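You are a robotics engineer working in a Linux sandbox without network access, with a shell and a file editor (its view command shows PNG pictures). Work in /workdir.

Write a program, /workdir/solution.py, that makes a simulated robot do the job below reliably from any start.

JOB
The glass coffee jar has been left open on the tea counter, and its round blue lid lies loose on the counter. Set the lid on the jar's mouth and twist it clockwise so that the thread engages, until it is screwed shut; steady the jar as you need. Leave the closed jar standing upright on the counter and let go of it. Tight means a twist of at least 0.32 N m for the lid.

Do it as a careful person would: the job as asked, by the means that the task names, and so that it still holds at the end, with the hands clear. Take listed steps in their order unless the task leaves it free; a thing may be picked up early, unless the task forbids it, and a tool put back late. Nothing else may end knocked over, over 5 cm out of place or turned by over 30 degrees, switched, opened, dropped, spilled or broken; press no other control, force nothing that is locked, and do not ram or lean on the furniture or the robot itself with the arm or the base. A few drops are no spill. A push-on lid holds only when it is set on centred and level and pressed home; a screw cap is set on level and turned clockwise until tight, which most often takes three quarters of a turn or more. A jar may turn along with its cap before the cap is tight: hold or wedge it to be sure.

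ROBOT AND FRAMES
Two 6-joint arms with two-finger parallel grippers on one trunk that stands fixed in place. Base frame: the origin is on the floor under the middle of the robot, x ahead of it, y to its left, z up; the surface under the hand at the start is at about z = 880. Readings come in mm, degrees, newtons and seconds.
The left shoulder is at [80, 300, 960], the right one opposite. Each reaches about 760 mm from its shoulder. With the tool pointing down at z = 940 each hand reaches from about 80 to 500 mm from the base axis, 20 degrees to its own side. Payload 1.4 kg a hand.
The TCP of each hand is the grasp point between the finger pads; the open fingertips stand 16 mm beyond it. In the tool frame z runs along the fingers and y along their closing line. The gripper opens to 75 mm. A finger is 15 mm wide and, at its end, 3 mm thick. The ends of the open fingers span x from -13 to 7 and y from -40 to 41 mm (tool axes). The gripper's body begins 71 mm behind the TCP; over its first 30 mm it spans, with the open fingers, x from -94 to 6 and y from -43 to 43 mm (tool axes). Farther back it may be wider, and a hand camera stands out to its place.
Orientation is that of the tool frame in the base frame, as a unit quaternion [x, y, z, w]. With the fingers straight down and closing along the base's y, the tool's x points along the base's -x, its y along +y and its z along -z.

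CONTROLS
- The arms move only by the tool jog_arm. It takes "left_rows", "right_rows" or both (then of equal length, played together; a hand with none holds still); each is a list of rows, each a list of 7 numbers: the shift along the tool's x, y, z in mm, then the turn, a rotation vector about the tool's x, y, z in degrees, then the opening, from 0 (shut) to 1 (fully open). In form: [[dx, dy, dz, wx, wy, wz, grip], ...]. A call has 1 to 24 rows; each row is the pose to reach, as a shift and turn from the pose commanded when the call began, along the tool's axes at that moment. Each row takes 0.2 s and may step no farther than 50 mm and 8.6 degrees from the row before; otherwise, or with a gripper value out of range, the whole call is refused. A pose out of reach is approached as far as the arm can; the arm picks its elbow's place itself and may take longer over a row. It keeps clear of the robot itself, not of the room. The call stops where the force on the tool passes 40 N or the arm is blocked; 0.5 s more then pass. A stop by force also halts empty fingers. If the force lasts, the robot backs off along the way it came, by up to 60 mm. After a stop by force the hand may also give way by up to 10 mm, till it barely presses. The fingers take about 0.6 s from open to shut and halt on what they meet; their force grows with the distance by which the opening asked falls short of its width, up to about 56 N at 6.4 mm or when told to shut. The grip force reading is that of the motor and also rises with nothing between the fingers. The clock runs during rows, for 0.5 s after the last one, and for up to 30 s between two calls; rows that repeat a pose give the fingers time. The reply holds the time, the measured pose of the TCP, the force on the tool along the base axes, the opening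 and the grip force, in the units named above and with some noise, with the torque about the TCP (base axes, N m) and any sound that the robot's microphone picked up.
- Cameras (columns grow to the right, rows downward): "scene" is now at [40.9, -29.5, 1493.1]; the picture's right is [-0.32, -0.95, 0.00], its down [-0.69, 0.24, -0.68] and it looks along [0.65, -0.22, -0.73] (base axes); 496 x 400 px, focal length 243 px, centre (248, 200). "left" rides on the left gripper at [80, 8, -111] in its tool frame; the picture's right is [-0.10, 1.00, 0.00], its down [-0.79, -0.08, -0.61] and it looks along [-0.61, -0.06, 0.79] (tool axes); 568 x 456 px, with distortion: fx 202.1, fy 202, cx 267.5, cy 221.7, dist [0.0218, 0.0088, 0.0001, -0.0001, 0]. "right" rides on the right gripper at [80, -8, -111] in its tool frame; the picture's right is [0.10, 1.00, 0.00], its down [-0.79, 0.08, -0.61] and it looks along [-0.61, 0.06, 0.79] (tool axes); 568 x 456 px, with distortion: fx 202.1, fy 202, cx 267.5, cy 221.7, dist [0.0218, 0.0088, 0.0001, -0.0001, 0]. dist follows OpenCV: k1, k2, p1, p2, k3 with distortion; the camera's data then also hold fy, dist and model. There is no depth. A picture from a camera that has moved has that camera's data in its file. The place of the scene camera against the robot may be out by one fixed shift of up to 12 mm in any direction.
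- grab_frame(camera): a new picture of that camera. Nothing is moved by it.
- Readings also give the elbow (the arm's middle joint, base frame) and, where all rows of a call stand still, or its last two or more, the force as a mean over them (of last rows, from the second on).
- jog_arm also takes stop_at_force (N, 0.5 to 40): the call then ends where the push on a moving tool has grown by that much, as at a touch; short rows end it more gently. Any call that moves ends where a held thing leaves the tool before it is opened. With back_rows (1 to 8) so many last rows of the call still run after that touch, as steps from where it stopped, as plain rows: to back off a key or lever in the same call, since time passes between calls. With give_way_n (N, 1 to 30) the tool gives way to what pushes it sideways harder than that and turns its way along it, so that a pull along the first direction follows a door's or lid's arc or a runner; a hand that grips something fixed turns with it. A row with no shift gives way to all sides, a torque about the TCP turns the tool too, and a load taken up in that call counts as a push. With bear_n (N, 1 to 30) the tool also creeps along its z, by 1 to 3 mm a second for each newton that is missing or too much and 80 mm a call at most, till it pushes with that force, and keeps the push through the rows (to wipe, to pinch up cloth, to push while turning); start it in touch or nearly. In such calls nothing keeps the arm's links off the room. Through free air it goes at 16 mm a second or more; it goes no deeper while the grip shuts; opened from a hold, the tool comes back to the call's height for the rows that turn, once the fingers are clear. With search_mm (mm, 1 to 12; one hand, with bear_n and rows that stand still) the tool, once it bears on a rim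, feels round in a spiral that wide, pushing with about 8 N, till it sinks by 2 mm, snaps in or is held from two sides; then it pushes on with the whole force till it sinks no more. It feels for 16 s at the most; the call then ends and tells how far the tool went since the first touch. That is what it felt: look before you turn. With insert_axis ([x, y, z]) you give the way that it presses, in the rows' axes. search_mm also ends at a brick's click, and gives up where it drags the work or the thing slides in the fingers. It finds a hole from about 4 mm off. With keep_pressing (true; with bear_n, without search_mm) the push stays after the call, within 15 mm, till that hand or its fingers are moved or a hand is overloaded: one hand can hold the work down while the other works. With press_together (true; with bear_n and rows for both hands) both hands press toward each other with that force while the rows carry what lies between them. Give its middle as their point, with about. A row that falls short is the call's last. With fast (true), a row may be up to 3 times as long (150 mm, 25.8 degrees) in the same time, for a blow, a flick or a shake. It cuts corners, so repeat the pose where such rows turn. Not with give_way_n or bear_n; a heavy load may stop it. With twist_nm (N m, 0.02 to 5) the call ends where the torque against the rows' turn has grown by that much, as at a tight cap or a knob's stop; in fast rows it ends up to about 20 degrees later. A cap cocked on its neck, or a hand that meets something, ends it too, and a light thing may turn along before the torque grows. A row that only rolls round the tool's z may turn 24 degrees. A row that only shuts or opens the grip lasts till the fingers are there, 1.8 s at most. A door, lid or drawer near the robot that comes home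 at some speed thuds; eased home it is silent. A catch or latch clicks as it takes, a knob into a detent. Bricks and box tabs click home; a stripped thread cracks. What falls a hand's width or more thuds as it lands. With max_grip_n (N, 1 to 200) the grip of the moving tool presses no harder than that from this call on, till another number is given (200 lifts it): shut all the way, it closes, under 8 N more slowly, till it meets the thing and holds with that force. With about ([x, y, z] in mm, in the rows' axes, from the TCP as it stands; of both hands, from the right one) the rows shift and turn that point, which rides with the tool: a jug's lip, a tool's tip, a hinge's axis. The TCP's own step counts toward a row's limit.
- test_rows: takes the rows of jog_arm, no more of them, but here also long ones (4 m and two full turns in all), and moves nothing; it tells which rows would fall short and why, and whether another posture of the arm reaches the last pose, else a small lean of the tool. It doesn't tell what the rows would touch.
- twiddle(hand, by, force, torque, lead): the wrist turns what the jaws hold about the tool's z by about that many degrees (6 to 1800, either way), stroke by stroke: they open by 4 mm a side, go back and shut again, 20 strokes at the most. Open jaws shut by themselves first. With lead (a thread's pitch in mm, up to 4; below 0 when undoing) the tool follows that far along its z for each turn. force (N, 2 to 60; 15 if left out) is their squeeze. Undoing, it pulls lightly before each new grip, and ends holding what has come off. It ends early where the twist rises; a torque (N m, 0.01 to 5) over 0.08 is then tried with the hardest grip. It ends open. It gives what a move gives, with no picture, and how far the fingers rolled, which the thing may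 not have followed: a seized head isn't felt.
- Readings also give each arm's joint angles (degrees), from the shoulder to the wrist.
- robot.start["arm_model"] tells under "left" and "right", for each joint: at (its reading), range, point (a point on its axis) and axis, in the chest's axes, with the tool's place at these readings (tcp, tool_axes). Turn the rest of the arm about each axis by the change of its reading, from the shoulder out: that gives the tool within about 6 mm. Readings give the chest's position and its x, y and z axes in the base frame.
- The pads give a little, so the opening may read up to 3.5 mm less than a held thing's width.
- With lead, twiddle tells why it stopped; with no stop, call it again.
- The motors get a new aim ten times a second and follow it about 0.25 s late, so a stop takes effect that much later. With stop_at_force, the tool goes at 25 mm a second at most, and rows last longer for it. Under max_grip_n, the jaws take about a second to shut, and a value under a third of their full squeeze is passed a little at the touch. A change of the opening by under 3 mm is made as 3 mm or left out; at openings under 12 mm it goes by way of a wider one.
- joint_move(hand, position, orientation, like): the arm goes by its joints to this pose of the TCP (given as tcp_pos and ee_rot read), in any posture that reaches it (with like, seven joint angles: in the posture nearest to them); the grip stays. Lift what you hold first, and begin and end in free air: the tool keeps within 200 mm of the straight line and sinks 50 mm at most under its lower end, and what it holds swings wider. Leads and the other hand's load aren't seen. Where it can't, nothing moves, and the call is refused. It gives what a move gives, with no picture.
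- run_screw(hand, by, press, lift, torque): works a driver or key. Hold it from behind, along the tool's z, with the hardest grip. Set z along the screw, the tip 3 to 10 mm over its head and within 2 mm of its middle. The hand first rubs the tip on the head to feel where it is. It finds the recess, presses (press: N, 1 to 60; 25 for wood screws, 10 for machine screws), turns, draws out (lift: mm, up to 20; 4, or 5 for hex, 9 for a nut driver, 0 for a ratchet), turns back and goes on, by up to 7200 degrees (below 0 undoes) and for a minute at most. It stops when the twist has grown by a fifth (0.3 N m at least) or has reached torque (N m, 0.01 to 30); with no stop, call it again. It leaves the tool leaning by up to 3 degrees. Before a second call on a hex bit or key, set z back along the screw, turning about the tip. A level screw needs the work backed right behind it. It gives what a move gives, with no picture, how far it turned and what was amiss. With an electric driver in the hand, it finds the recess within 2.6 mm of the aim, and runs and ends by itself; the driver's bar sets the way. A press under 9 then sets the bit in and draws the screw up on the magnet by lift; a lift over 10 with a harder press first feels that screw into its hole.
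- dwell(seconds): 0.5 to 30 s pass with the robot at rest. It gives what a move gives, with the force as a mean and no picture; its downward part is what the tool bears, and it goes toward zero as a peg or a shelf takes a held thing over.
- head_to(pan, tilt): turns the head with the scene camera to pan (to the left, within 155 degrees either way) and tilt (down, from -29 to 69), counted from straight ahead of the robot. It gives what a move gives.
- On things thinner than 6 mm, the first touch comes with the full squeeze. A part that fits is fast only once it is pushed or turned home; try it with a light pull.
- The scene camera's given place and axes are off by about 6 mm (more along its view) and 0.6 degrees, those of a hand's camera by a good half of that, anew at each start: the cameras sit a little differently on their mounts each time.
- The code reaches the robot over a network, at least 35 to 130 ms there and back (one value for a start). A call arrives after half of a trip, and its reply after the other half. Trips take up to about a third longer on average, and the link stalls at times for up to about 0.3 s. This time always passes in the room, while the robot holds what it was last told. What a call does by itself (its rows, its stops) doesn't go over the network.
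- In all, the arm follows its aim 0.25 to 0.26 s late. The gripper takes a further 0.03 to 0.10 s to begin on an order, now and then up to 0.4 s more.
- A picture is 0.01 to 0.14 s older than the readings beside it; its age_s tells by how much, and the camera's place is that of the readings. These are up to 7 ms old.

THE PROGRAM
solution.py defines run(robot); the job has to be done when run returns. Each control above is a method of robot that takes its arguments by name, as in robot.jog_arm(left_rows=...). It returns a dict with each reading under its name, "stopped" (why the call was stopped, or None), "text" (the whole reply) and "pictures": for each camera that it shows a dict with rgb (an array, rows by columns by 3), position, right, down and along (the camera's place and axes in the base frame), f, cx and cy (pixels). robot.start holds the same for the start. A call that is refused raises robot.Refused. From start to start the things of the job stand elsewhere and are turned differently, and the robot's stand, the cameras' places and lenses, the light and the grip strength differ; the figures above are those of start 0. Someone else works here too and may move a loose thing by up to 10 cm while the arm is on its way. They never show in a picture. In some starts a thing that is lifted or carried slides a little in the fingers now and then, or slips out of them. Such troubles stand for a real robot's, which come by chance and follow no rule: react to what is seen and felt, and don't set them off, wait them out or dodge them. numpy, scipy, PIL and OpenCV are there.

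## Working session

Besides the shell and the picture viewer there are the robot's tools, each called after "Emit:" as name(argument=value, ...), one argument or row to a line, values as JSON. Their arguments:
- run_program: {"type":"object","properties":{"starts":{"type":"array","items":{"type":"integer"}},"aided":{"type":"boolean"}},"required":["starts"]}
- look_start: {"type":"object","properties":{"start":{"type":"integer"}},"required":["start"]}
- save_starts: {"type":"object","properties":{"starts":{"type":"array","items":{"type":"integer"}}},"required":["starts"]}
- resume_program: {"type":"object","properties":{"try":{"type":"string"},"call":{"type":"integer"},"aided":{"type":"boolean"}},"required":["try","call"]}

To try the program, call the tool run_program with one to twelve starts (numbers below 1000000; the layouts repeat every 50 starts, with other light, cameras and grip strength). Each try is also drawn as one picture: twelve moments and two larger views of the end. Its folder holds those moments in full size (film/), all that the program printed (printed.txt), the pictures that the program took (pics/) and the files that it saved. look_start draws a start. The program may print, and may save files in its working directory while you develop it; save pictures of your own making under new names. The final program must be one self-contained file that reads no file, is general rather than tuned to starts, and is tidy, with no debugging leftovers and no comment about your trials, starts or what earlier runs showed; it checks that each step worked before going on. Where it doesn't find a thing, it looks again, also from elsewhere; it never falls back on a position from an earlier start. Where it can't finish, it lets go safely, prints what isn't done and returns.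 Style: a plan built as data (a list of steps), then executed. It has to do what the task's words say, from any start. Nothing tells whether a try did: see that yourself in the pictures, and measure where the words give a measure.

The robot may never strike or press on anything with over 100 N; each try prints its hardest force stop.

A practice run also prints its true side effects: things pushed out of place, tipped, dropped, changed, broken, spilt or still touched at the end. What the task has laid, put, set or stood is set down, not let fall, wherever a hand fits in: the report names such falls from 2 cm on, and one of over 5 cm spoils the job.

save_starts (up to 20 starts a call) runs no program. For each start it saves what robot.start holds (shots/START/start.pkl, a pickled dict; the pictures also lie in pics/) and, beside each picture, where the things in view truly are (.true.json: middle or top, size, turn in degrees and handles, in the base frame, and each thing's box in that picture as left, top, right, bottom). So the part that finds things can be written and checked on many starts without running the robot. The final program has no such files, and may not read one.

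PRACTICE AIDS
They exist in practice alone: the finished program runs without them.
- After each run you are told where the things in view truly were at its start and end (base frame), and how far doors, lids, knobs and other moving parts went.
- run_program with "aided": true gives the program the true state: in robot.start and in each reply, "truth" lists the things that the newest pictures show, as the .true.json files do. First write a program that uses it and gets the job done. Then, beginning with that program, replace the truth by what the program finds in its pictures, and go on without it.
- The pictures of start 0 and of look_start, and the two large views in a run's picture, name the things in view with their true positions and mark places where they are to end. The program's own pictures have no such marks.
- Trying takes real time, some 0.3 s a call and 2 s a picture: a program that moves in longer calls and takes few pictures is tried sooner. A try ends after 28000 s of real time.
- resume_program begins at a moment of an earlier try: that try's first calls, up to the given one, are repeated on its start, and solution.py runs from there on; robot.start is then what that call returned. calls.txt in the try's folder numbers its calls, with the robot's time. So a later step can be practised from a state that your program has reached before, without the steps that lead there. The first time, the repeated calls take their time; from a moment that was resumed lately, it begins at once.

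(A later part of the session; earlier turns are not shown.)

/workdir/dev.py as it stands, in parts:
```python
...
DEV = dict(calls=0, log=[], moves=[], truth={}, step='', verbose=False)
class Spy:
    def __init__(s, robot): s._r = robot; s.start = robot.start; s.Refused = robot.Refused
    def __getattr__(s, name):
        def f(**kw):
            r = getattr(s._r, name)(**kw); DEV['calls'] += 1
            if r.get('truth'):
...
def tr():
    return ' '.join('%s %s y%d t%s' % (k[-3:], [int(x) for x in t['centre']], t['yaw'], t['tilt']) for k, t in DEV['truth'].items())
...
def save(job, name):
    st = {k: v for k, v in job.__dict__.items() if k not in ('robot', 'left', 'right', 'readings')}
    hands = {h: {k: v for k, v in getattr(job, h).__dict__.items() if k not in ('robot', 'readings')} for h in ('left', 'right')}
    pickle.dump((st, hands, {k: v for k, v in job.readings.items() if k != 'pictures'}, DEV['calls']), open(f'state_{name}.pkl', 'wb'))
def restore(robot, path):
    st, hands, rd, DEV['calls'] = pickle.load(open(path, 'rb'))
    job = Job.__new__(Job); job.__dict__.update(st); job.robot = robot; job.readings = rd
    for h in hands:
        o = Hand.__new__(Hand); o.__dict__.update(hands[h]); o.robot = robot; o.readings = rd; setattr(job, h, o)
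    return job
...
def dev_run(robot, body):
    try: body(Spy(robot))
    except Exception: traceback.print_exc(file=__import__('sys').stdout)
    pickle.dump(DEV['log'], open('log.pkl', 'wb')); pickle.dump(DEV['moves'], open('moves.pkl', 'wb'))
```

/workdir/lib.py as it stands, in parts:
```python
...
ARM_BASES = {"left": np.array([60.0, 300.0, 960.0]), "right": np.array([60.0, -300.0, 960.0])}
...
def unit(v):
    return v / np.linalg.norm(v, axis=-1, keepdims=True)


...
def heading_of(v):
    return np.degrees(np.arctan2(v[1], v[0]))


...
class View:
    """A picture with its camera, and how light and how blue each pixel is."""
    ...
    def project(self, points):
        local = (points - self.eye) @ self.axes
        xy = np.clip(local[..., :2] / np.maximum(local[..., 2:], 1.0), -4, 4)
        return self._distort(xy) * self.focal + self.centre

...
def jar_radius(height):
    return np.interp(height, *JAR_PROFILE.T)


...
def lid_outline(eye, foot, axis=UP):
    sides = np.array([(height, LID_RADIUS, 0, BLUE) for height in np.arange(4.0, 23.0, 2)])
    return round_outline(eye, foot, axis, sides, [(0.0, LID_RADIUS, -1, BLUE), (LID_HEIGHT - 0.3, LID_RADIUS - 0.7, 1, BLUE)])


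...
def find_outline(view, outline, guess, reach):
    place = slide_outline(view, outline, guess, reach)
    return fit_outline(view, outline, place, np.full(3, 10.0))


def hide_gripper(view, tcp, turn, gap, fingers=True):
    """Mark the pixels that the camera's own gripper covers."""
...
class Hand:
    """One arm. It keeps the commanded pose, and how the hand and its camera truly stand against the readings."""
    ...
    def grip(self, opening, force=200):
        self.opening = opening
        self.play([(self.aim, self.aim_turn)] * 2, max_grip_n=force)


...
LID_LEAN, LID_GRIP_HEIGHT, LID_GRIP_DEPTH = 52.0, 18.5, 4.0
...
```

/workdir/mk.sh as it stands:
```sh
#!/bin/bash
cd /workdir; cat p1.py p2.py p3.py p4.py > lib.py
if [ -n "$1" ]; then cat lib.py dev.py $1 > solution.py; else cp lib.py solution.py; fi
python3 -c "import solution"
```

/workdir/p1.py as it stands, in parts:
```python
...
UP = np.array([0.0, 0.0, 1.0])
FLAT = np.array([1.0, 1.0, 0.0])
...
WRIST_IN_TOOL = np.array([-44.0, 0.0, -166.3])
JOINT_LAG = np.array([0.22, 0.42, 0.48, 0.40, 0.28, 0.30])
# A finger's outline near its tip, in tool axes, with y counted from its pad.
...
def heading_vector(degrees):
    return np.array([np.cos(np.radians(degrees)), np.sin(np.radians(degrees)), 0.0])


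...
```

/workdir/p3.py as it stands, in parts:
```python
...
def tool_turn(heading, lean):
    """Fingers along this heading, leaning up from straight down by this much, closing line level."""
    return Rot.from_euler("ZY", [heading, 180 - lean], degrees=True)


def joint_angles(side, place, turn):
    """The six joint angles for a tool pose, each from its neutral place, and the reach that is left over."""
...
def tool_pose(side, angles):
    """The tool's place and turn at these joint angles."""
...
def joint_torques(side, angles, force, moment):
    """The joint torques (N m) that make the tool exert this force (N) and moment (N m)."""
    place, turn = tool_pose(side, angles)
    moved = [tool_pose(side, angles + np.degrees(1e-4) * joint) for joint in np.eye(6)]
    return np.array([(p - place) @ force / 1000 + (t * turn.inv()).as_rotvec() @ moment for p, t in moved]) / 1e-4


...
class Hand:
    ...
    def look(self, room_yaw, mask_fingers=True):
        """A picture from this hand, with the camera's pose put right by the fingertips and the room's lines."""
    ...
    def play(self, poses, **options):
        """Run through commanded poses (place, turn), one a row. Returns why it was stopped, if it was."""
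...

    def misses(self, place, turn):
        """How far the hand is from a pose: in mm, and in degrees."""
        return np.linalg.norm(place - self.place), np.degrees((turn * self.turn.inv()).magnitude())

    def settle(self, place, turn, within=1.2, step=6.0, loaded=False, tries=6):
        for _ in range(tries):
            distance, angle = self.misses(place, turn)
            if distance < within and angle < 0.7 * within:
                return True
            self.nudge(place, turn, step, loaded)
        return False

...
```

```bash
cd /workdir && python3 - <<'EOF'
s=open('/workdir/p3.py').read()
s=s.replace("    def misses(self",'''    def follow(self, poses, push=0.0, **options):
        """Run through true poses, one a row, commanding each joint beyond them by its lag and for a push downward."""
        last = joint_angles(self.side, self.place, self.read_turn)[0]
        way = np.clip((joint_angles(self.side, self.aim, self.aim_turn)[0] - last) / JOINT_LAG, -1, 1)
        commands = []
        for (place, turn), force in zip(poses, np.broadcast_to(push, len(poses))):
            angles = joint_angles(self.side, place, turn * self.skew.inv())[0]
            way = np.clip(way + (angles - last) / 0.05, -1, 1)
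            strain = np.degrees(joint_torques(self.side, angles, -force * UP, np.zeros(3)) / JOINT_STIFFNESS)
            commands.append(tool_pose(self.side, angles + way * JOINT_LAG + strain))
            last = angles
        return self.play(commands, **options)

    def misses(self''')
open('/workdir/p3.py','w').write(s)
s=open('/workdir/p1.py').read()
s=s.replace("JOINT_LAG = np.array([0.22, 0.42, 0.48, 0.40, 0.28, 0.30])","JOINT_LAG = np.array([0.22, 0.55, 0.35, 0.36, 0.25, 0.30])\nJOINT_STIFFNESS = np.array([80.0, 80.0, 80.0, 10.0, 10.0, 10.0])")
open('/workdir/p1.py','w').write(s)
EOF
cat > x12.py <<'EOF'
def T(n): return np.array(DEV['truth'][n]['centre'])
def body(robot):
    job=restore(robot,'/workdir/runs/008_start0/state_aligned.pkl')
    r,l=job.right,job.left
    h=job.lid_heading; turn=tool_turn(h,LID_LEAN); a=heading_vector(h); s=heading_vector(h+90)
    held=turn.inv().apply(4*a-18.5*UP)
    rim=T('coffee jar')*FLAT+1043*UP+(l.place+l.turn.apply(held)-(T('lid')-13*UP))
    def pose(fwd,side,up,tilt):
        t=tool_turn(h,LID_LEAN+tilt); return rim+fwd*a+side*s+up*UP-t.apply(held),t
    def path(p,q,n): return [pose(*(np.array(p)+(np.array(q)-p)*k/n)) for k in range(1,n+1)]
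    def rep(tag):
        d=T('lid')-T('coffee jar'); b=l.place+l.turn.apply(held)-rim
        print(tag,'truth fwd %.1f side %.1f z %d tilt %d | read fwd %.1f side %.1f up %.1f lean %.1f'%(d@a,d@s,T('lid')[2],DEV['truth']['lid']['tilt'],b@a,b@s,b[2],np.degrees(np.arccos(-l.turn.apply(UP)[2]))-LID_LEAN),'jar',T('coffee jar'),DEV['truth']['coffee jar']['tilt'],job.readings['left_force'],job.readings['right_finger_gap'],DEV['calls'])
    for ef,es in ((0,0),(0,3),(-2,-3)):
        print('TRIAL',ef,es)
        A=(-5+ef,es,12,9);B=(-5+ef,es,0,9);C=(2+ef,es,-4,9);D=(1+ef,es,-6,0)
        l.settle(*pose(*A)); rep('hover')
        l.follow(path(A,B,6)); rep('down')
        l.follow([pose(*B)]*3,push=[0.5,1,1]); rep('press')
        l.follow(path(B,C,6),push=1.); rep('fwd')
        l.follow(path(C,D,8),push=1.); rep('level')
        l.follow([pose(*D)]*3,push=2.); rep('press2')
        l.follow([pose(*D)]*3,push=3.); rep('press3')
        l.look(job.room_yaw); save(job,'in%d%d'%(ef,es))
        l.follow(path(D,(0,0,20,0),10)); rep('out')
def run(robot): dev_run(robot,body)
EOF
./mk.sh x12.py
```

```text
(no output)
```

Emit:
resume_program(
  try="008_start0",
  call=117,
  aided=true,
)

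```text
start 0: the program ran to its end; ended at 135 s after 0 calls; force stops 0; side effects: coffee jar is still touched; coffee jar/cap is still touched; picture: runs/016_start0/film.png
truly, at the start (base frame, mm): coffee jar middle [550.0, -88.0, 961.0], turned -63.0 degrees; lid middle [590.0, 23.0, 893.0], turned -7.0 degrees; tea counter drawer 1 middle [664.0, -167.0, 710.0], slid to 0.0 (shut 0.0, open 391.0); microwave door middle [371.0, -700.0, 1021.0], turned to 0.0 degrees (shut 0.0, open 100.0); kettle switch middle [780.0, 486.0, 918.0], turned to 0.0 degrees (shut 0.0, open 14.0); mug middle [849.0, -250.0, 927.0], turned -42.0 degrees
truly, at the end (base frame, mm): coffee jar middle [561.0, 24.0, 961.0], turned -45.0 degrees; lid middle [561.0, 24.0, 1070.0], turned -9.0 degrees; tea counter drawer 1 middle [664.0, -167.0, 710.0], slid to 0.0 (shut 0.0, open 391.0); mug middle [866.0, -111.0, 927.0], turned -10.0 degrees; mug middle [883.0, 28.0, 927.0], turned -94.0 degrees; mug middle [849.0, -250.0, 927.0], turned -42.0 degrees
truly, parts that move: tea counter drawer 1 slides from 0 (shut) to 391 (open) mm: 0 at the start, 0 to 0 on the way, 0 at the end; microwave door turns from 0 (shut) to 100 (open) degrees: 0 at the start, 0 to 0 on the way, 0 at the end; kettle switch turns from 0 (shut) to 14 (open) degrees: 0 at the start, 0 to 0 on the way, 0 at the end
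Traceback (most recent call last):
  File "solution.py", line 720, in dev_run
    try: body(Spy(robot))
         ~~~~^^^^^^^^^^^^
  File "solution.py", line 729, in body
    rim=T('coffee jar')*FLAT+1043*UP+(l.place+l.turn.apply(held)-(T('lid')-13*UP))
        ~^^^^^^^^^^^^^^
  File "solution.py", line 723, in T
    def T(n): return np.array(DEV['truth'][n]['centre'])
                              ~~~~~~~~~~~~^^^
KeyError: 'coffee jar'
```

```bash
cd /workdir && cat runs/016_start0/printed.txt | cut -c1-230 | head -12
```

```text
Traceback (most recent call last):
  File "solution.py", line 720, in dev_run
    try: body(Spy(robot))
         ~~~~^^^^^^^^^^^^
  File "solution.py", line 729, in body
    rim=T('coffee jar')*FLAT+1043*UP+(l.place+l.turn.apply(held)-(T('lid')-13*UP))
        ~^^^^^^^^^^^^^^
  File "solution.py", line 723, in T
    def T(n): return np.array(DEV['truth'][n]['centre'])
                              ~~~~~~~~~~~~^^^
KeyError: 'coffee jar'
```

```bash
cd /workdir && python3 - <<'EOF'
s=open('/workdir/dev.py').read()
s=s.replace("    def __init__(s, robot): s._r = robot; s.start = robot.start; s.Refused = robot.Refused","""    def __init__(s, robot):
        s._r = robot; s.start = robot.start; s.Refused = robot.Refused
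        for t in robot.start.get('truth') or []:
            if t['name'] in ('lid', 'coffee jar'): DEV['truth'][t['name']] = t""")
s+="def T(n): return np.array(DEV['truth'][n]['centre'])\n"
open('/workdir/dev.py','w').write(s)
EOF
./mk.sh x12.py
```

```text
(no output)
```

Emit:
resume_program(
  try="008_start0",
  call=117,
  aided=true,
)

```text
start 0: the program ran to its end; ended at 181 s after 33 calls; force stops 0; side effects: coffee jar is still touched; coffee jar/cap is still touched; picture: runs/017_start0/film.png
truly, at the start (base frame, mm): coffee jar middle [550.0, -88.0, 961.0], turned -63.0 degrees; lid middle [590.0, 23.0, 893.0], turned -7.0 degrees; tea counter drawer 1 middle [664.0, -167.0, 710.0], slid to 0.0 (shut 0.0, open 391.0); microwave door middle [371.0, -700.0, 1021.0], turned to 0.0 degrees (shut 0.0, open 100.0); kettle switch middle [780.0, 486.0, 918.0], turned to 0.0 degrees (shut 0.0, open 14.0); mug middle [849.0, -250.0, 927.0], turned -42.0 degrees
truly, at the end (base frame, mm): coffee jar middle [561.0, 24.0, 961.0], turned -44.0 degrees; lid middle [560.0, 24.0, 1076.0], turned -10.0 degrees; tea counter drawer 1 middle [664.0, -167.0, 710.0], slid to 0.0 (shut 0.0, open 391.0); mug middle [866.0, -111.0, 927.0], turned -10.0 degrees; mug middle [883.0, 28.0, 927.0], turned -94.0 degrees; mug middle [849.0, -250.0, 927.0], turned -42.0 degrees
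truly, parts that move: tea counter drawer 1 slides from 0 (shut) to 391 (open) mm: 0 at the start, 0 to 0 on the way, 0 at the end; microwave door turns from 0 (shut) to 100 (open) degrees: 0 at the start, 0 to 0 on the way, 0 at the end; kettle switch turns from 0 (shut) to 14 (open) degrees: 0 at the start, 0 to 0 on the way, 0 at the end
7, 0.8, -2.2] 73.7 124
press3 truth fwd -1.4 side 0.4 z 1043 tilt 1 | read fwd -1.7 side -0.7 up -14.1 lean -1.5 jar [561.  24. 962.] 0 [1.5, -0.5, 0.8] 73.7 125
out truth fwd -0.5 side 0.9 z 1076 tilt 0 | read fwd -1.0 side -1.1 up 19.5 lean -0.0 jar [561.  24. 961.] 0 [-10.5, 5.2, -7.6] 73.7 127
TRIAL 0 3
hover truth fwd -5.1 side 2.8 z 1065 tilt 9 | read fwd -5.1 side 3.4 up 11.5 lean 9.0 jar [561.  24. 961.] 0 [1.5, -1.8, -2.0] 73.7 130
down truth fwd -5.1 side 2.8 z 1057 tilt 10 | read fwd -4.4 side 0.9 up 3.4 lean 9.7 jar [561.  24. 961.] 0 [2.7, -1.7, 2.1] 73.7 131
press truth fwd -5.1 side 2.8 z 1057 tilt 10 | read fwd -5.0 side 3.4 up 1.9 lean 9.3 jar [561.  24. 961.] 0 [-4.8, 2.9, -1.1] 73.7 132
fwd truth fwd -2.4 side 2.1 z 1057 tilt 10 | read fwd -1.7 side 1.0 up 1.7 lean 9.3 jar [561.  24. 962.] 0 [-5.2, 2.8, 1.2] 73.5 133
level truth fwd 1.2 side 1.9 z 1056 tilt 1 | read fwd 0.4 side 1.5 up -1.2 lean 0.8 jar [561.  24. 962.] 0 [-11.0, 5.4, -3.9] 73.5 134
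press2 truth fwd 1.2 side 1.9 z 1056 tilt 1 | read fwd 0.7 side -0.6 up -1.3 lean 0.7 jar [561.  24. 962.] 0 [-0.6, 0.0, 3.4] 73.5 135
press3 truth fwd 0.4 side 1.4 z 1056 tilt 1 | read fwd 0.4 side 1.8 up -2.1 lean 0.4 jar [561.  24. 962.] 0 [-0.7, 1.0, 4.0] 73.5 136
out truth fwd -0.1 side 2.2 z 1076 tilt 0 | read fwd -0.6 side -0.3 up 20.1 lean -0.2 jar [561.  24. 961.] 0 [0.5, 0.6, 0.1] 73.5 138
TRIAL -2 -3
hover truth fwd -7.1 side -1.8 z 1066 tilt 9 | read fwd -6.6 side -3.0 up 11.9 lean 9.1 jar [561.  24. 961.] 0 [0.1, 0.6, -0.8] 73.5 142
down truth fwd -7.6 side -0.9 z 1054 tilt 9 | read fwd -6.6 side -2.8 up 0.3 lean 9.2 jar [561.  24. 961.] 0 [6.3, -3.4, 2.2] 73.5 143
press truth fwd -7.6 side -0.9 z 1054 tilt 9 | read fwd -6.7 side -3.2 up -0.3 lean 9.1 jar [561.  24. 961.] 0 [1.9, -0.3, 1.5] 73.5 144
fwd truth fwd -2.2 side -0.1 z 1051 tilt 9 | read fwd -1.8 side -2.8 up -4.1 lean 9.0 jar [561.  24. 962.] 0 [-4.2, 2.6, -0.8] 73.5 145
level truth fwd -0.9 side -0.5 z 1046 tilt 1 | read fwd -1.2 side -2.7 up -11.1 lean -0.2 jar [561.  24. 961.] 0 [-3.9, 2.7, -3.3] 73.5 146
press2 truth fwd -0.9 side -0.5 z 1043 tilt 1 | read fwd -1.1 side -3.3 up -14.1 lean -0.6 jar [561.  24. 962.] 0 [-1.4, 1.5, -1.5] 73.5 147
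press3 truth fwd -0.9 side -0.5 z 1043 tilt 1 | read fwd -1.9 side -2.0 up -13.8 lean -0.8 jar [561.  24. 962.] 0 [-0.9, 0.5, -1.6] 73.5 148
out truth fwd -0.9 side -0.5 z 1076 tilt 0 | read fwd -1.4 side 0.4 up 19.3 lean 0.0 jar [561.  24. 961.] 0 [-6.7, 2.8, -3.8] 73.3 150
```

```bash
cd /workdir && cat runs/017_start0/printed.txt | cut -c1-230 | head -12
```

```text
TRIAL 0 0
hover truth fwd -6.2 side -1.3 z 1065 tilt 9 | read fwd -5.8 side -0.2 up 12.2 lean 9.2 jar [561.  24. 961.] 0 [5.0, -3.8, 1.5] 73.9 119
down truth fwd -6.2 side -1.3 z 1055 tilt 9 | read fwd -5.9 side -0.3 up 0.7 lean 9.0 jar [561.  24. 961.] 0 [2.7, -2.0, 2.4] 73.9 120
press truth fwd -5.3 side -0.8 z 1054 tilt 9 | read fwd -5.6 side 0.1 up -1.1 lean 8.9 jar [561.  24. 961.] 0 [-0.8, 0.2, 0.7] 73.9 121
fwd truth fwd -1.4 side 0.4 z 1045 tilt 8 | read fwd -1.1 side 0.1 up -10.2 lean 8.0 jar [561.  24. 962.] 0 [-7.1, 3.7, -3.9] 73.7 122
level truth fwd -1.4 side 0.4 z 1043 tilt 1 | read fwd -1.4 side -0.4 up -14.1 lean -1.0 jar [561.  24. 961.] 0 [-6.7, 3.8, -3.9] 73.7 123
press2 truth fwd -0.9 side -0.5 z 1043 tilt 1 | read fwd -1.5 side -1.0 up -14.0 lean -1.4 jar [561.  24. 961.] 0 [-2.7, 0.8, -2.2] 73.7 124
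press3 truth fwd -1.4 side 0.4 z 1043 tilt 1 | read fwd -1.7 side -0.7 up -14.1 lean -1.5 jar [561.  24. 962.] 0 [1.5, -0.5, 0.8] 73.7 125
out truth fwd -0.5 side 0.9 z 1076 tilt 0 | read fwd -1.0 side -1.1 up 19.5 lean -0.0 jar [561.  24. 961.] 0 [-10.5, 5.2, -7.6] 73.7 127
TRIAL 0 3
hover truth fwd -5.1 side 2.8 z 1065 tilt 9 | read fwd -5.1 side 3.4 up 11.5 lean 9.0 jar [561.  24. 961.] 0 [1.5, -1.8, -2.0] 73.7 130
down truth fwd -5.1 side 2.8 z 1057 tilt 10 | read fwd -4.4 side 0.9 up 3.4 lean 9.7 jar [561.  24. 961.] 0 [2.7, -1.7, 2.1] 73.7 131
```

```bash
cd /workdir
grep -n grab runs/017_start0/calls.txt | tail -4; python3 - <<'EOF'
from lib import *
for d in (520,545,572):
  for lean in (52,65,80):
    c=ARM_BASES['left']*FLAT+d*heading_vector(-30)+1062*UP
    print(d,lean,[(int(h+30),int(joint_angles('left',c-4*heading_vector(h),tool_turn(h,lean))[1])) for h in range(-30,-101,-10)], joint_angles('left',c-4*heading_vector(-80),tool_turn(-80,lean))[0].round())
EOF
cat > x13.py <<'EOF'
def body(robot):
    job=restore(robot,'/workdir/runs/017_start0/state_in00.pkl')
    r,l=job.right,job.left
    h=job.lid_heading; c=l.place+4*heading_vector(h)
    def pose(hh,dz=0): return c-4*heading_vector(hh)+dz*UP,tool_turn(hh,LID_LEAN)
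    def rep(tag):
        rd=job.readings; hh=heading_of(l.turn.apply(UP))
        print(tag,'h %.1f'%hh,'lagh %.1f'%(heading_of((l.aim_turn*l.skew).apply(UP))-hh),'c',l.place+4*heading_vector(hh)-c,'M',rd['left_moment'][2],rd['right_moment'][2],'gaps',l.gap,r.gap,'rh %.1f'%heading_of(r.turn.apply(UP)),tr(),DEV['calls'])
    for stroke in range(6):
        for hh in np.arange(h,-60,-12.):
            l.follow([pose(hh-k*4) for k in (1,2,3)]+[pose(hh-12)],push=2.); rep('tw')
        h=hh-12
        l.follow([pose(h)]*2); l.grip(1.0); rep('open')
        l.follow([pose(x) for x in np.linspace(h,-2,12)]); h=-2; rep('back')
        l.grip(0.0); rep('shut'); save(job,'s%d'%stroke)
    l.look(job.room_yaw)
def run(robot): dev_run(robot,body)
EOF
./mk.sh x13.py
```

```text
117:117 134.5 s grab_frame
126:126 146.4 s grab_frame
137:137 162.2 s grab_frame
149:149 178.5 s grab_frame
520 52 [(0, 77), (-10, 75), (-20, 67), (-30, 55), (-40, 38), (-50, 16), (-60, -10), (-70, -39)] [-20.  39.  29.  66. -43.  47.]
520 65 [(0, 132), (-10, 129), (-20, 120), (-30, 106), (-40, 85), (-50, 57), (-60, 21), (-70, -22)] [-16.  28.  55.  40. -54.  40.]
520 80 [(0, 190), (-10, 187), (-20, 177), (-30, 162), (-40, 141), (-50, 113), (-60, 73), (-70, 0)] [-14.  22.  78.   1. -64.  22.]
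545 52 [(0, 58), (-10, 55), (-20, 48), (-30, 36), (-40, 19), (-50, -2), (-60, -29), (-70, -59)] [-20.  55.   0.  79. -43.  47.]
545 65 [(0, 112), (-10, 109), (-20, 101), (-30, 86), (-40, 66), (-50, 38), (-60, 2), (-70, -41)] [-17.  35.  45.  43. -54.  39.]
545 80 [(0, 169), (-10, 166), (-20, 156), (-30, 141), (-40, 120), (-50, 93), (-60, 54), (-70, -15)] [-14.  27.  70.   2. -64.  21.]
572 52 [(0, 36), (-10, 34), (-20, 27), (-30, 14), (-40, -2), (-50, -24), (-60, -51), (-70, -81)] [-21.  56.   0.  77. -43.  46.]
572 65 [(0, 90), (-10, 87), (-20, 79), (-30, 64), (-40, 44), (-50, 17), (-60, -18), (-70, -62)] [-18.  44.  30.  48. -53.  39.]
572 80 [(0, 146), (-10, 143), (-20, 133), (-30, 118), (-40, 98), (-50, 71), (-60, 33), (-70, -33)] [-15.  33.  61.   4. -63.  20.]
```

Emit:
resume_program(
  try="017_start0",
  call=126,
  aided=true,
)

```text
start 0: the program ran to its end; ended at 219 s after 46 calls; force stops 0; side effects: coffee jar/cap is still touched; picture: runs/018_start0/film.png
truly, at the start (base frame, mm): coffee jar middle [550.0, -88.0, 961.0], turned -63.0 degrees; lid middle [590.0, 23.0, 893.0], turned -7.0 degrees; tea counter drawer 1 middle [664.0, -167.0, 710.0], slid to 0.0 (shut 0.0, open 391.0); microwave door middle [371.0, -700.0, 1021.0], turned to 0.0 degrees (shut 0.0, open 100.0); kettle switch middle [780.0, 486.0, 918.0], turned to 0.0 degrees (shut 0.0, open 14.0); mug middle [849.0, -250.0, 927.0], turned -42.0 degrees
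truly, at the end (base frame, mm): coffee jar middle [587.0, 42.0, 963.0], turned -63.0 degrees; lid middle [582.0, 42.0, 1035.0], turned 61.0 degrees; tea counter drawer 1 middle [664.0, -167.0, 710.0], slid to 0.0 (shut 0.0, open 391.0); mug middle [883.0, 28.0, 927.0], turned -94.0 degrees; mug middle [866.0, -111.0, 927.0], turned -10.0 degrees; mug middle [849.0, -250.0, 927.0], turned -42.0 degrees
truly, parts that move: tea counter drawer 1 slides from 0 (shut) to 391 (open) mm: 0 at the start, 0 to 0 on the way, 0 at the end; microwave door turns from 0 (shut) to 100 (open) degrees: 0 at the start, 0 to 0 on the way, 0 at the end; kettle switch turns from 0 (shut) to 14 (open) degrees: 0 at the start, 0 to 0 on the way, 0 at the end
4.8 lagh -1.1 c [1.1 2.6 0.3] M 0.13 -0.09 gaps 65.0 72.6 rh 18.6 jar [562, 25, 962] y-43 t1 lid [563, 25, 1034] y115 t1 162
tw h -36.4 lagh -2.1 c [ 2.5  3.7 -0.3] M 0.2 -0.15 gaps 65.0 72.6 rh 18.6 jar [563, 25, 962] y-43 t1 lid [564, 26, 1034] y103 t1 163
tw h -47.1 lagh -3.9 c [ 4.2  4.8 -0.5] M 0.39 -0.22 gaps 65.0 72.4 rh 18.4 jar [564, 26, 962] y-44 t2 lid [566, 26, 1035] y93 t2 164
tw h -58.6 lagh -4.6 c [ 6.8  5.6 -0.8] M 0.6 -0.44 gaps 65.0 72.0 rh 18.2 jar [565, 26, 963] y-45 t3 lid [568, 27, 1035] y81 t3 165
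open h -61.5 lagh -1.2 c [ 0.8 -0.5  1. ] M 0.1 -0.05 gaps 75.0 71.6 rh 18.2 jar [563, 25, 961] y-45 t0 lid [563, 25, 1034] y82 t0 167
back h -2.3 lagh 0.6 c [-0.4  1.   0.3] M -0.09 -0.06 gaps 75.0 71.6 rh 18.2 jar [563, 25, 961] y-45 t0 lid [563, 25, 1034] y82 t0 168
shut h -1.9 lagh 0.2 c [-0.5  0.2  0.4] M -0.02 -0.08 gaps 64.6 71.6 rh 18.4 jar [563, 26, 962] y-45 t0 lid [563, 26, 1034] y82 t0 169
tw h -11.3 lagh -2.3 c [3.1 3.6 1.7] M 0.79 -0.64 gaps 64.6 70.5 rh 17.3 jar [566, 25, 962] y-50 t1 lid [566, 27, 1034] y73 t1 170
   STOP jog_arm stopped in row 4 (right hand): the held thing left the tool; the commanded pose is now the measured one
   TEXT ['stopped in row 4 (right hand): the held thing left the tool; the commanded pose is now the measured one']
tw h -21.1 lagh 0.0 c [15.5 16.   3. ] M 0.15 -0.08 gaps 64.6 0.0 rh 18.1 jar [587, 42, 963] y-63 t4 lid [582, 42, 1035] y61 t4 171
Traceback (most recent call last):
  File "solution.py", line 723, in dev_run
    try: body(Spy(robot))
         ~~~~^^^^^^^^^^^^
  File "solution.py", line 737, in body
    l.follow([pose(hh-k*4) for k in (1,2,3)]+[pose(hh-12)],push=2.); rep('tw')
    ~~~~~~~~^^^^^^^^^^^^^^^^^^^^^^^^^^^^^^^^^^^^^^^^^^^^^^^^^^^^^^^
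  File "solution.py", line 502, in follow
    return self.play(commands, **options)
           ~~~~~~~~~^^^^^^^^^^^^^^^^^^^^^
  File "solution.py", line 689, in play
    r = _play(self, poses, **k)
  File "solution.py", line 458, in play
    self.readings.update(self.robot.jog_arm(**{f"{self.side}_rows": rows}, **options))
                         ~~~~~~~~~~~~~~~~~~^^^^^^^^^^^^^^^^^^^^^^^^^^^^^^^^^^^^^^^^^^
  File "solution.py", line 665, in f
    r = getattr(s._r, name)(**kw); DEV['calls'] += 1
Refused: row 1 steps farther than a row can; nothing moved
```

```bash
cd /workdir && cat runs/018_start0/printed.txt | cut -c1-230 | head -30
```

```text
tw h -41.3 lagh -1.4 c [-0.3  2.1 -6.7] M 0.08 -0.05 gaps 64.0 73.5 rh 18.4 jar [560, 25, 962] y-44 t1 lid [560, 25, 1037] y-21 t1 127
tw h -53.1 lagh -2.0 c [ 0.3  2.6 -7.6] M 0.15 0.0 gaps 64.0 73.5 rh 18.3 jar [561, 25, 962] y-44 t0 lid [561, 25, 1036] y-33 t0 128
tw h -64.7 lagh -2.5 c [ 1.7  3.3 -8.2] M 0.18 -0.02 gaps 64.0 73.5 rh 18.4 jar [561, 25, 962] y-44 t1 lid [562, 26, 1037] y-45 t1 129
open h -66.2 lagh -0.2 c [  2.2   0.3 -11.2] M -0.02 0.06 gaps 75.0 73.5 rh 18.4 jar [561, 25, 961] y-44 t0 lid [561, 25, 1036] y-45 t0 131
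back h -2.4 lagh 0.7 c [-0.5  0.2 -1.3] M -0.05 -0.07 gaps 75.0 73.5 rh 18.4 jar [561, 25, 961] y-44 t0 lid [561, 25, 1036] y-45 t0 132
shut h -2.1 lagh 0.4 c [-0.5 -0.9 -1.5] M 0.04 0.03 gaps 64.8 73.3 rh 18.4 jar [561, 25, 962] y-44 t0 lid [561, 25, 1036] y-45 t0 133
tw h -13.3 lagh -0.3 c [ 0.9  1.2 -1.3] M 0.11 0.0 gaps 64.8 73.3 rh 18.3 jar [561, 25, 962] y-44 t0 lid [561, 25, 1036] y-56 t0 134
tw h -24.8 lagh -1.2 c [ 1.8  1.7 -0.6] M 0.11 -0.03 gaps 64.8 73.3 rh 18.4 jar [561, 25, 962] y-44 t1 lid [562, 25, 1036] y-68 t1 135
tw h -36.5 lagh -2.1 c [ 1.5  2.5 -1.7] M 0.13 -0.07 gaps 64.8 73.3 rh 18.3 jar [561, 25, 962] y-44 t1 lid [562, 25, 1036] y-80 t1 136
tw h -48.4 lagh -2.6 c [ 2.7  3.7 -1.7] M 0.07 -0.08 gaps 64.8 73.3 rh 18.4 jar [562, 25, 962] y-44 t2 lid [564, 26, 1036] y-92 t2 137
tw h -59.8 lagh -3.4 c [ 3.6  4.2 -2.4] M 0.09 -0.1 gaps 64.8 73.3 rh 18.4 jar [562, 25, 962] y-44 t2 lid [565, 26, 1036] y-104 t2 138
open h -61.5 lagh -1.1 c [ 1.5  0.4 -0.5] M 0.05 -0.06 gaps 74.9 73.2 rh 18.2 jar [561, 25, 962] y-44 t0 lid [561, 24, 1036] y-104 t0 140
back h -2.3 lagh 0.6 c [-0.3  0.4  0.5] M -0.06 -0.06 gaps 74.9 73.2 rh 18.4 jar [561, 25, 962] y-44 t0 lid [561, 25, 1035] y-104 t0 141
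shut h -2.1 lagh 0.4 c [-0.4 -0.7  0.1] M 0.0 -0.02 gaps 63.6 73.2 rh 18.5 jar [561, 25, 962] y-44 t0 lid [561, 25, 1035] y-104 t0 142
tw h -13.5 lagh -0.1 c [0.2 1.7 0.6] M 0.05 -0.04 gaps 63.6 73.2 rh 18.4 jar [561, 25, 962] y-44 t0 lid [561, 25, 1035] y-116 t0 143
tw h -25.4 lagh -0.6 c [1.6 2.  1.2] M 0.09 0.03 gaps 63.6 73.2 rh 18.4 jar [562, 25, 962] y-44 t1 lid [562, 25, 1035] y-128 t1 144
tw h -36.4 lagh -2.2 c [1.  2.7 0.2] M 0.11 -0.02 gaps 63.6 73.2 rh 18.4 jar [562, 25, 962] y-44 t1 lid [562, 25, 1035] y-139 t1 145
tw h -48.5 lagh -2.5 c [ 2.5  3.7 -0.2] M 0.11 -0.05 gaps 63.6 73.2 rh 18.4 jar [562, 25, 962] y-44 t1 lid [564, 26, 1036] y-151 t1 146
tw h -59.9 lagh -3.3 c [ 3.3  4.3 -1.1] M 0.13 -0.04 gaps 63.6 73.2 rh 18.4 jar [562, 25, 962] y-44 t2 lid [564, 26, 1036] y-163 t2 147
open h -61.6 lagh -1.3 c [ 1.  -0.4  1.3] M 0.02 -0.09 gaps 74.7 73.0 rh 18.3 jar [562, 25, 962] y-44 t0 lid [562, 25, 1035] y-163 t0 149
back h -2.6 lagh 0.9 c [-0.3 -0.1 -0.4] M -0.11 -0.04 gaps 74.7 73.0 rh 18.4 jar [562, 25, 962] y-44 t0 lid [562, 25, 1035] y-163 t0 150
shut h -2.1 lagh 0.4 c [-0.4 -0.4  0. ] M -0.03 -0.07 gaps 64.6 73.0 rh 18.6 jar [561, 25, 962] y-43 t0 lid [561, 25, 1035] y-163 t0 151
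tw h -13.2 lagh -0.4 c [0.3 1.9 0.3] M 0.11 -0.06 gaps 64.6 73.0 rh 18.5 jar [561, 25, 962] y-43 t0 lid [561, 25, 1035] y-174 t0 152
tw h -24.8 lagh -1.2 c [0.7 2.5 0.9] M 0.1 0.06 gaps 64.6 72.8 rh 18.6 jar [562, 25, 962] y-43 t0 lid [562, 25, 1035] y173 t0 153
tw h -36.4 lagh -2.1 c [1.7 3.2 0.1] M 0.13 -0.08 gaps 64.6 72.8 rh 18.6 jar [562, 25, 962] y-43 t1 lid [563, 26, 1035] y161 t1 154
tw h -48.0 lagh -3.0 c [2.7 4.1 0. ] M 0.08 -0.09 gaps 64.6 72.8 rh 18.6 jar [563, 26, 962] y-43 t1 lid [564, 26, 1035] y150 t2 155
tw h -59.7 lagh -3.5 c [ 4.   4.4 -1. ] M 0.1 -0.04 gaps 64.6 72.8 rh 18.6 jar [563, 25, 962] y-43 t2 lid [565, 26, 1035] y138 t2 156
open h -61.2 lagh -1.3 c [1.6 1.6 0.5] M -0.01 -0.03 gaps 74.7 72.6 rh 18.6 jar [562, 25, 962] y-43 t0 lid [562, 25, 1034] y138 t0 158
back h -2.4 lagh 0.7 c [-0.3  0.3 -0.7] M -0.09 -0.08 gaps 74.7 72.6 rh 18.6 jar [562, 25, 962] y-43 t0 lid [562, 25, 1034] y138 t0 159
shut h -2.1 lagh 0.4 c [-0.2 -0.7 -0.1] M -0.03 -0.04 gaps 65.0 72.6 rh 18.6 jar [562, 25, 962] y-43 t0 lid [562, 25, 1034] y138 t0 160
```

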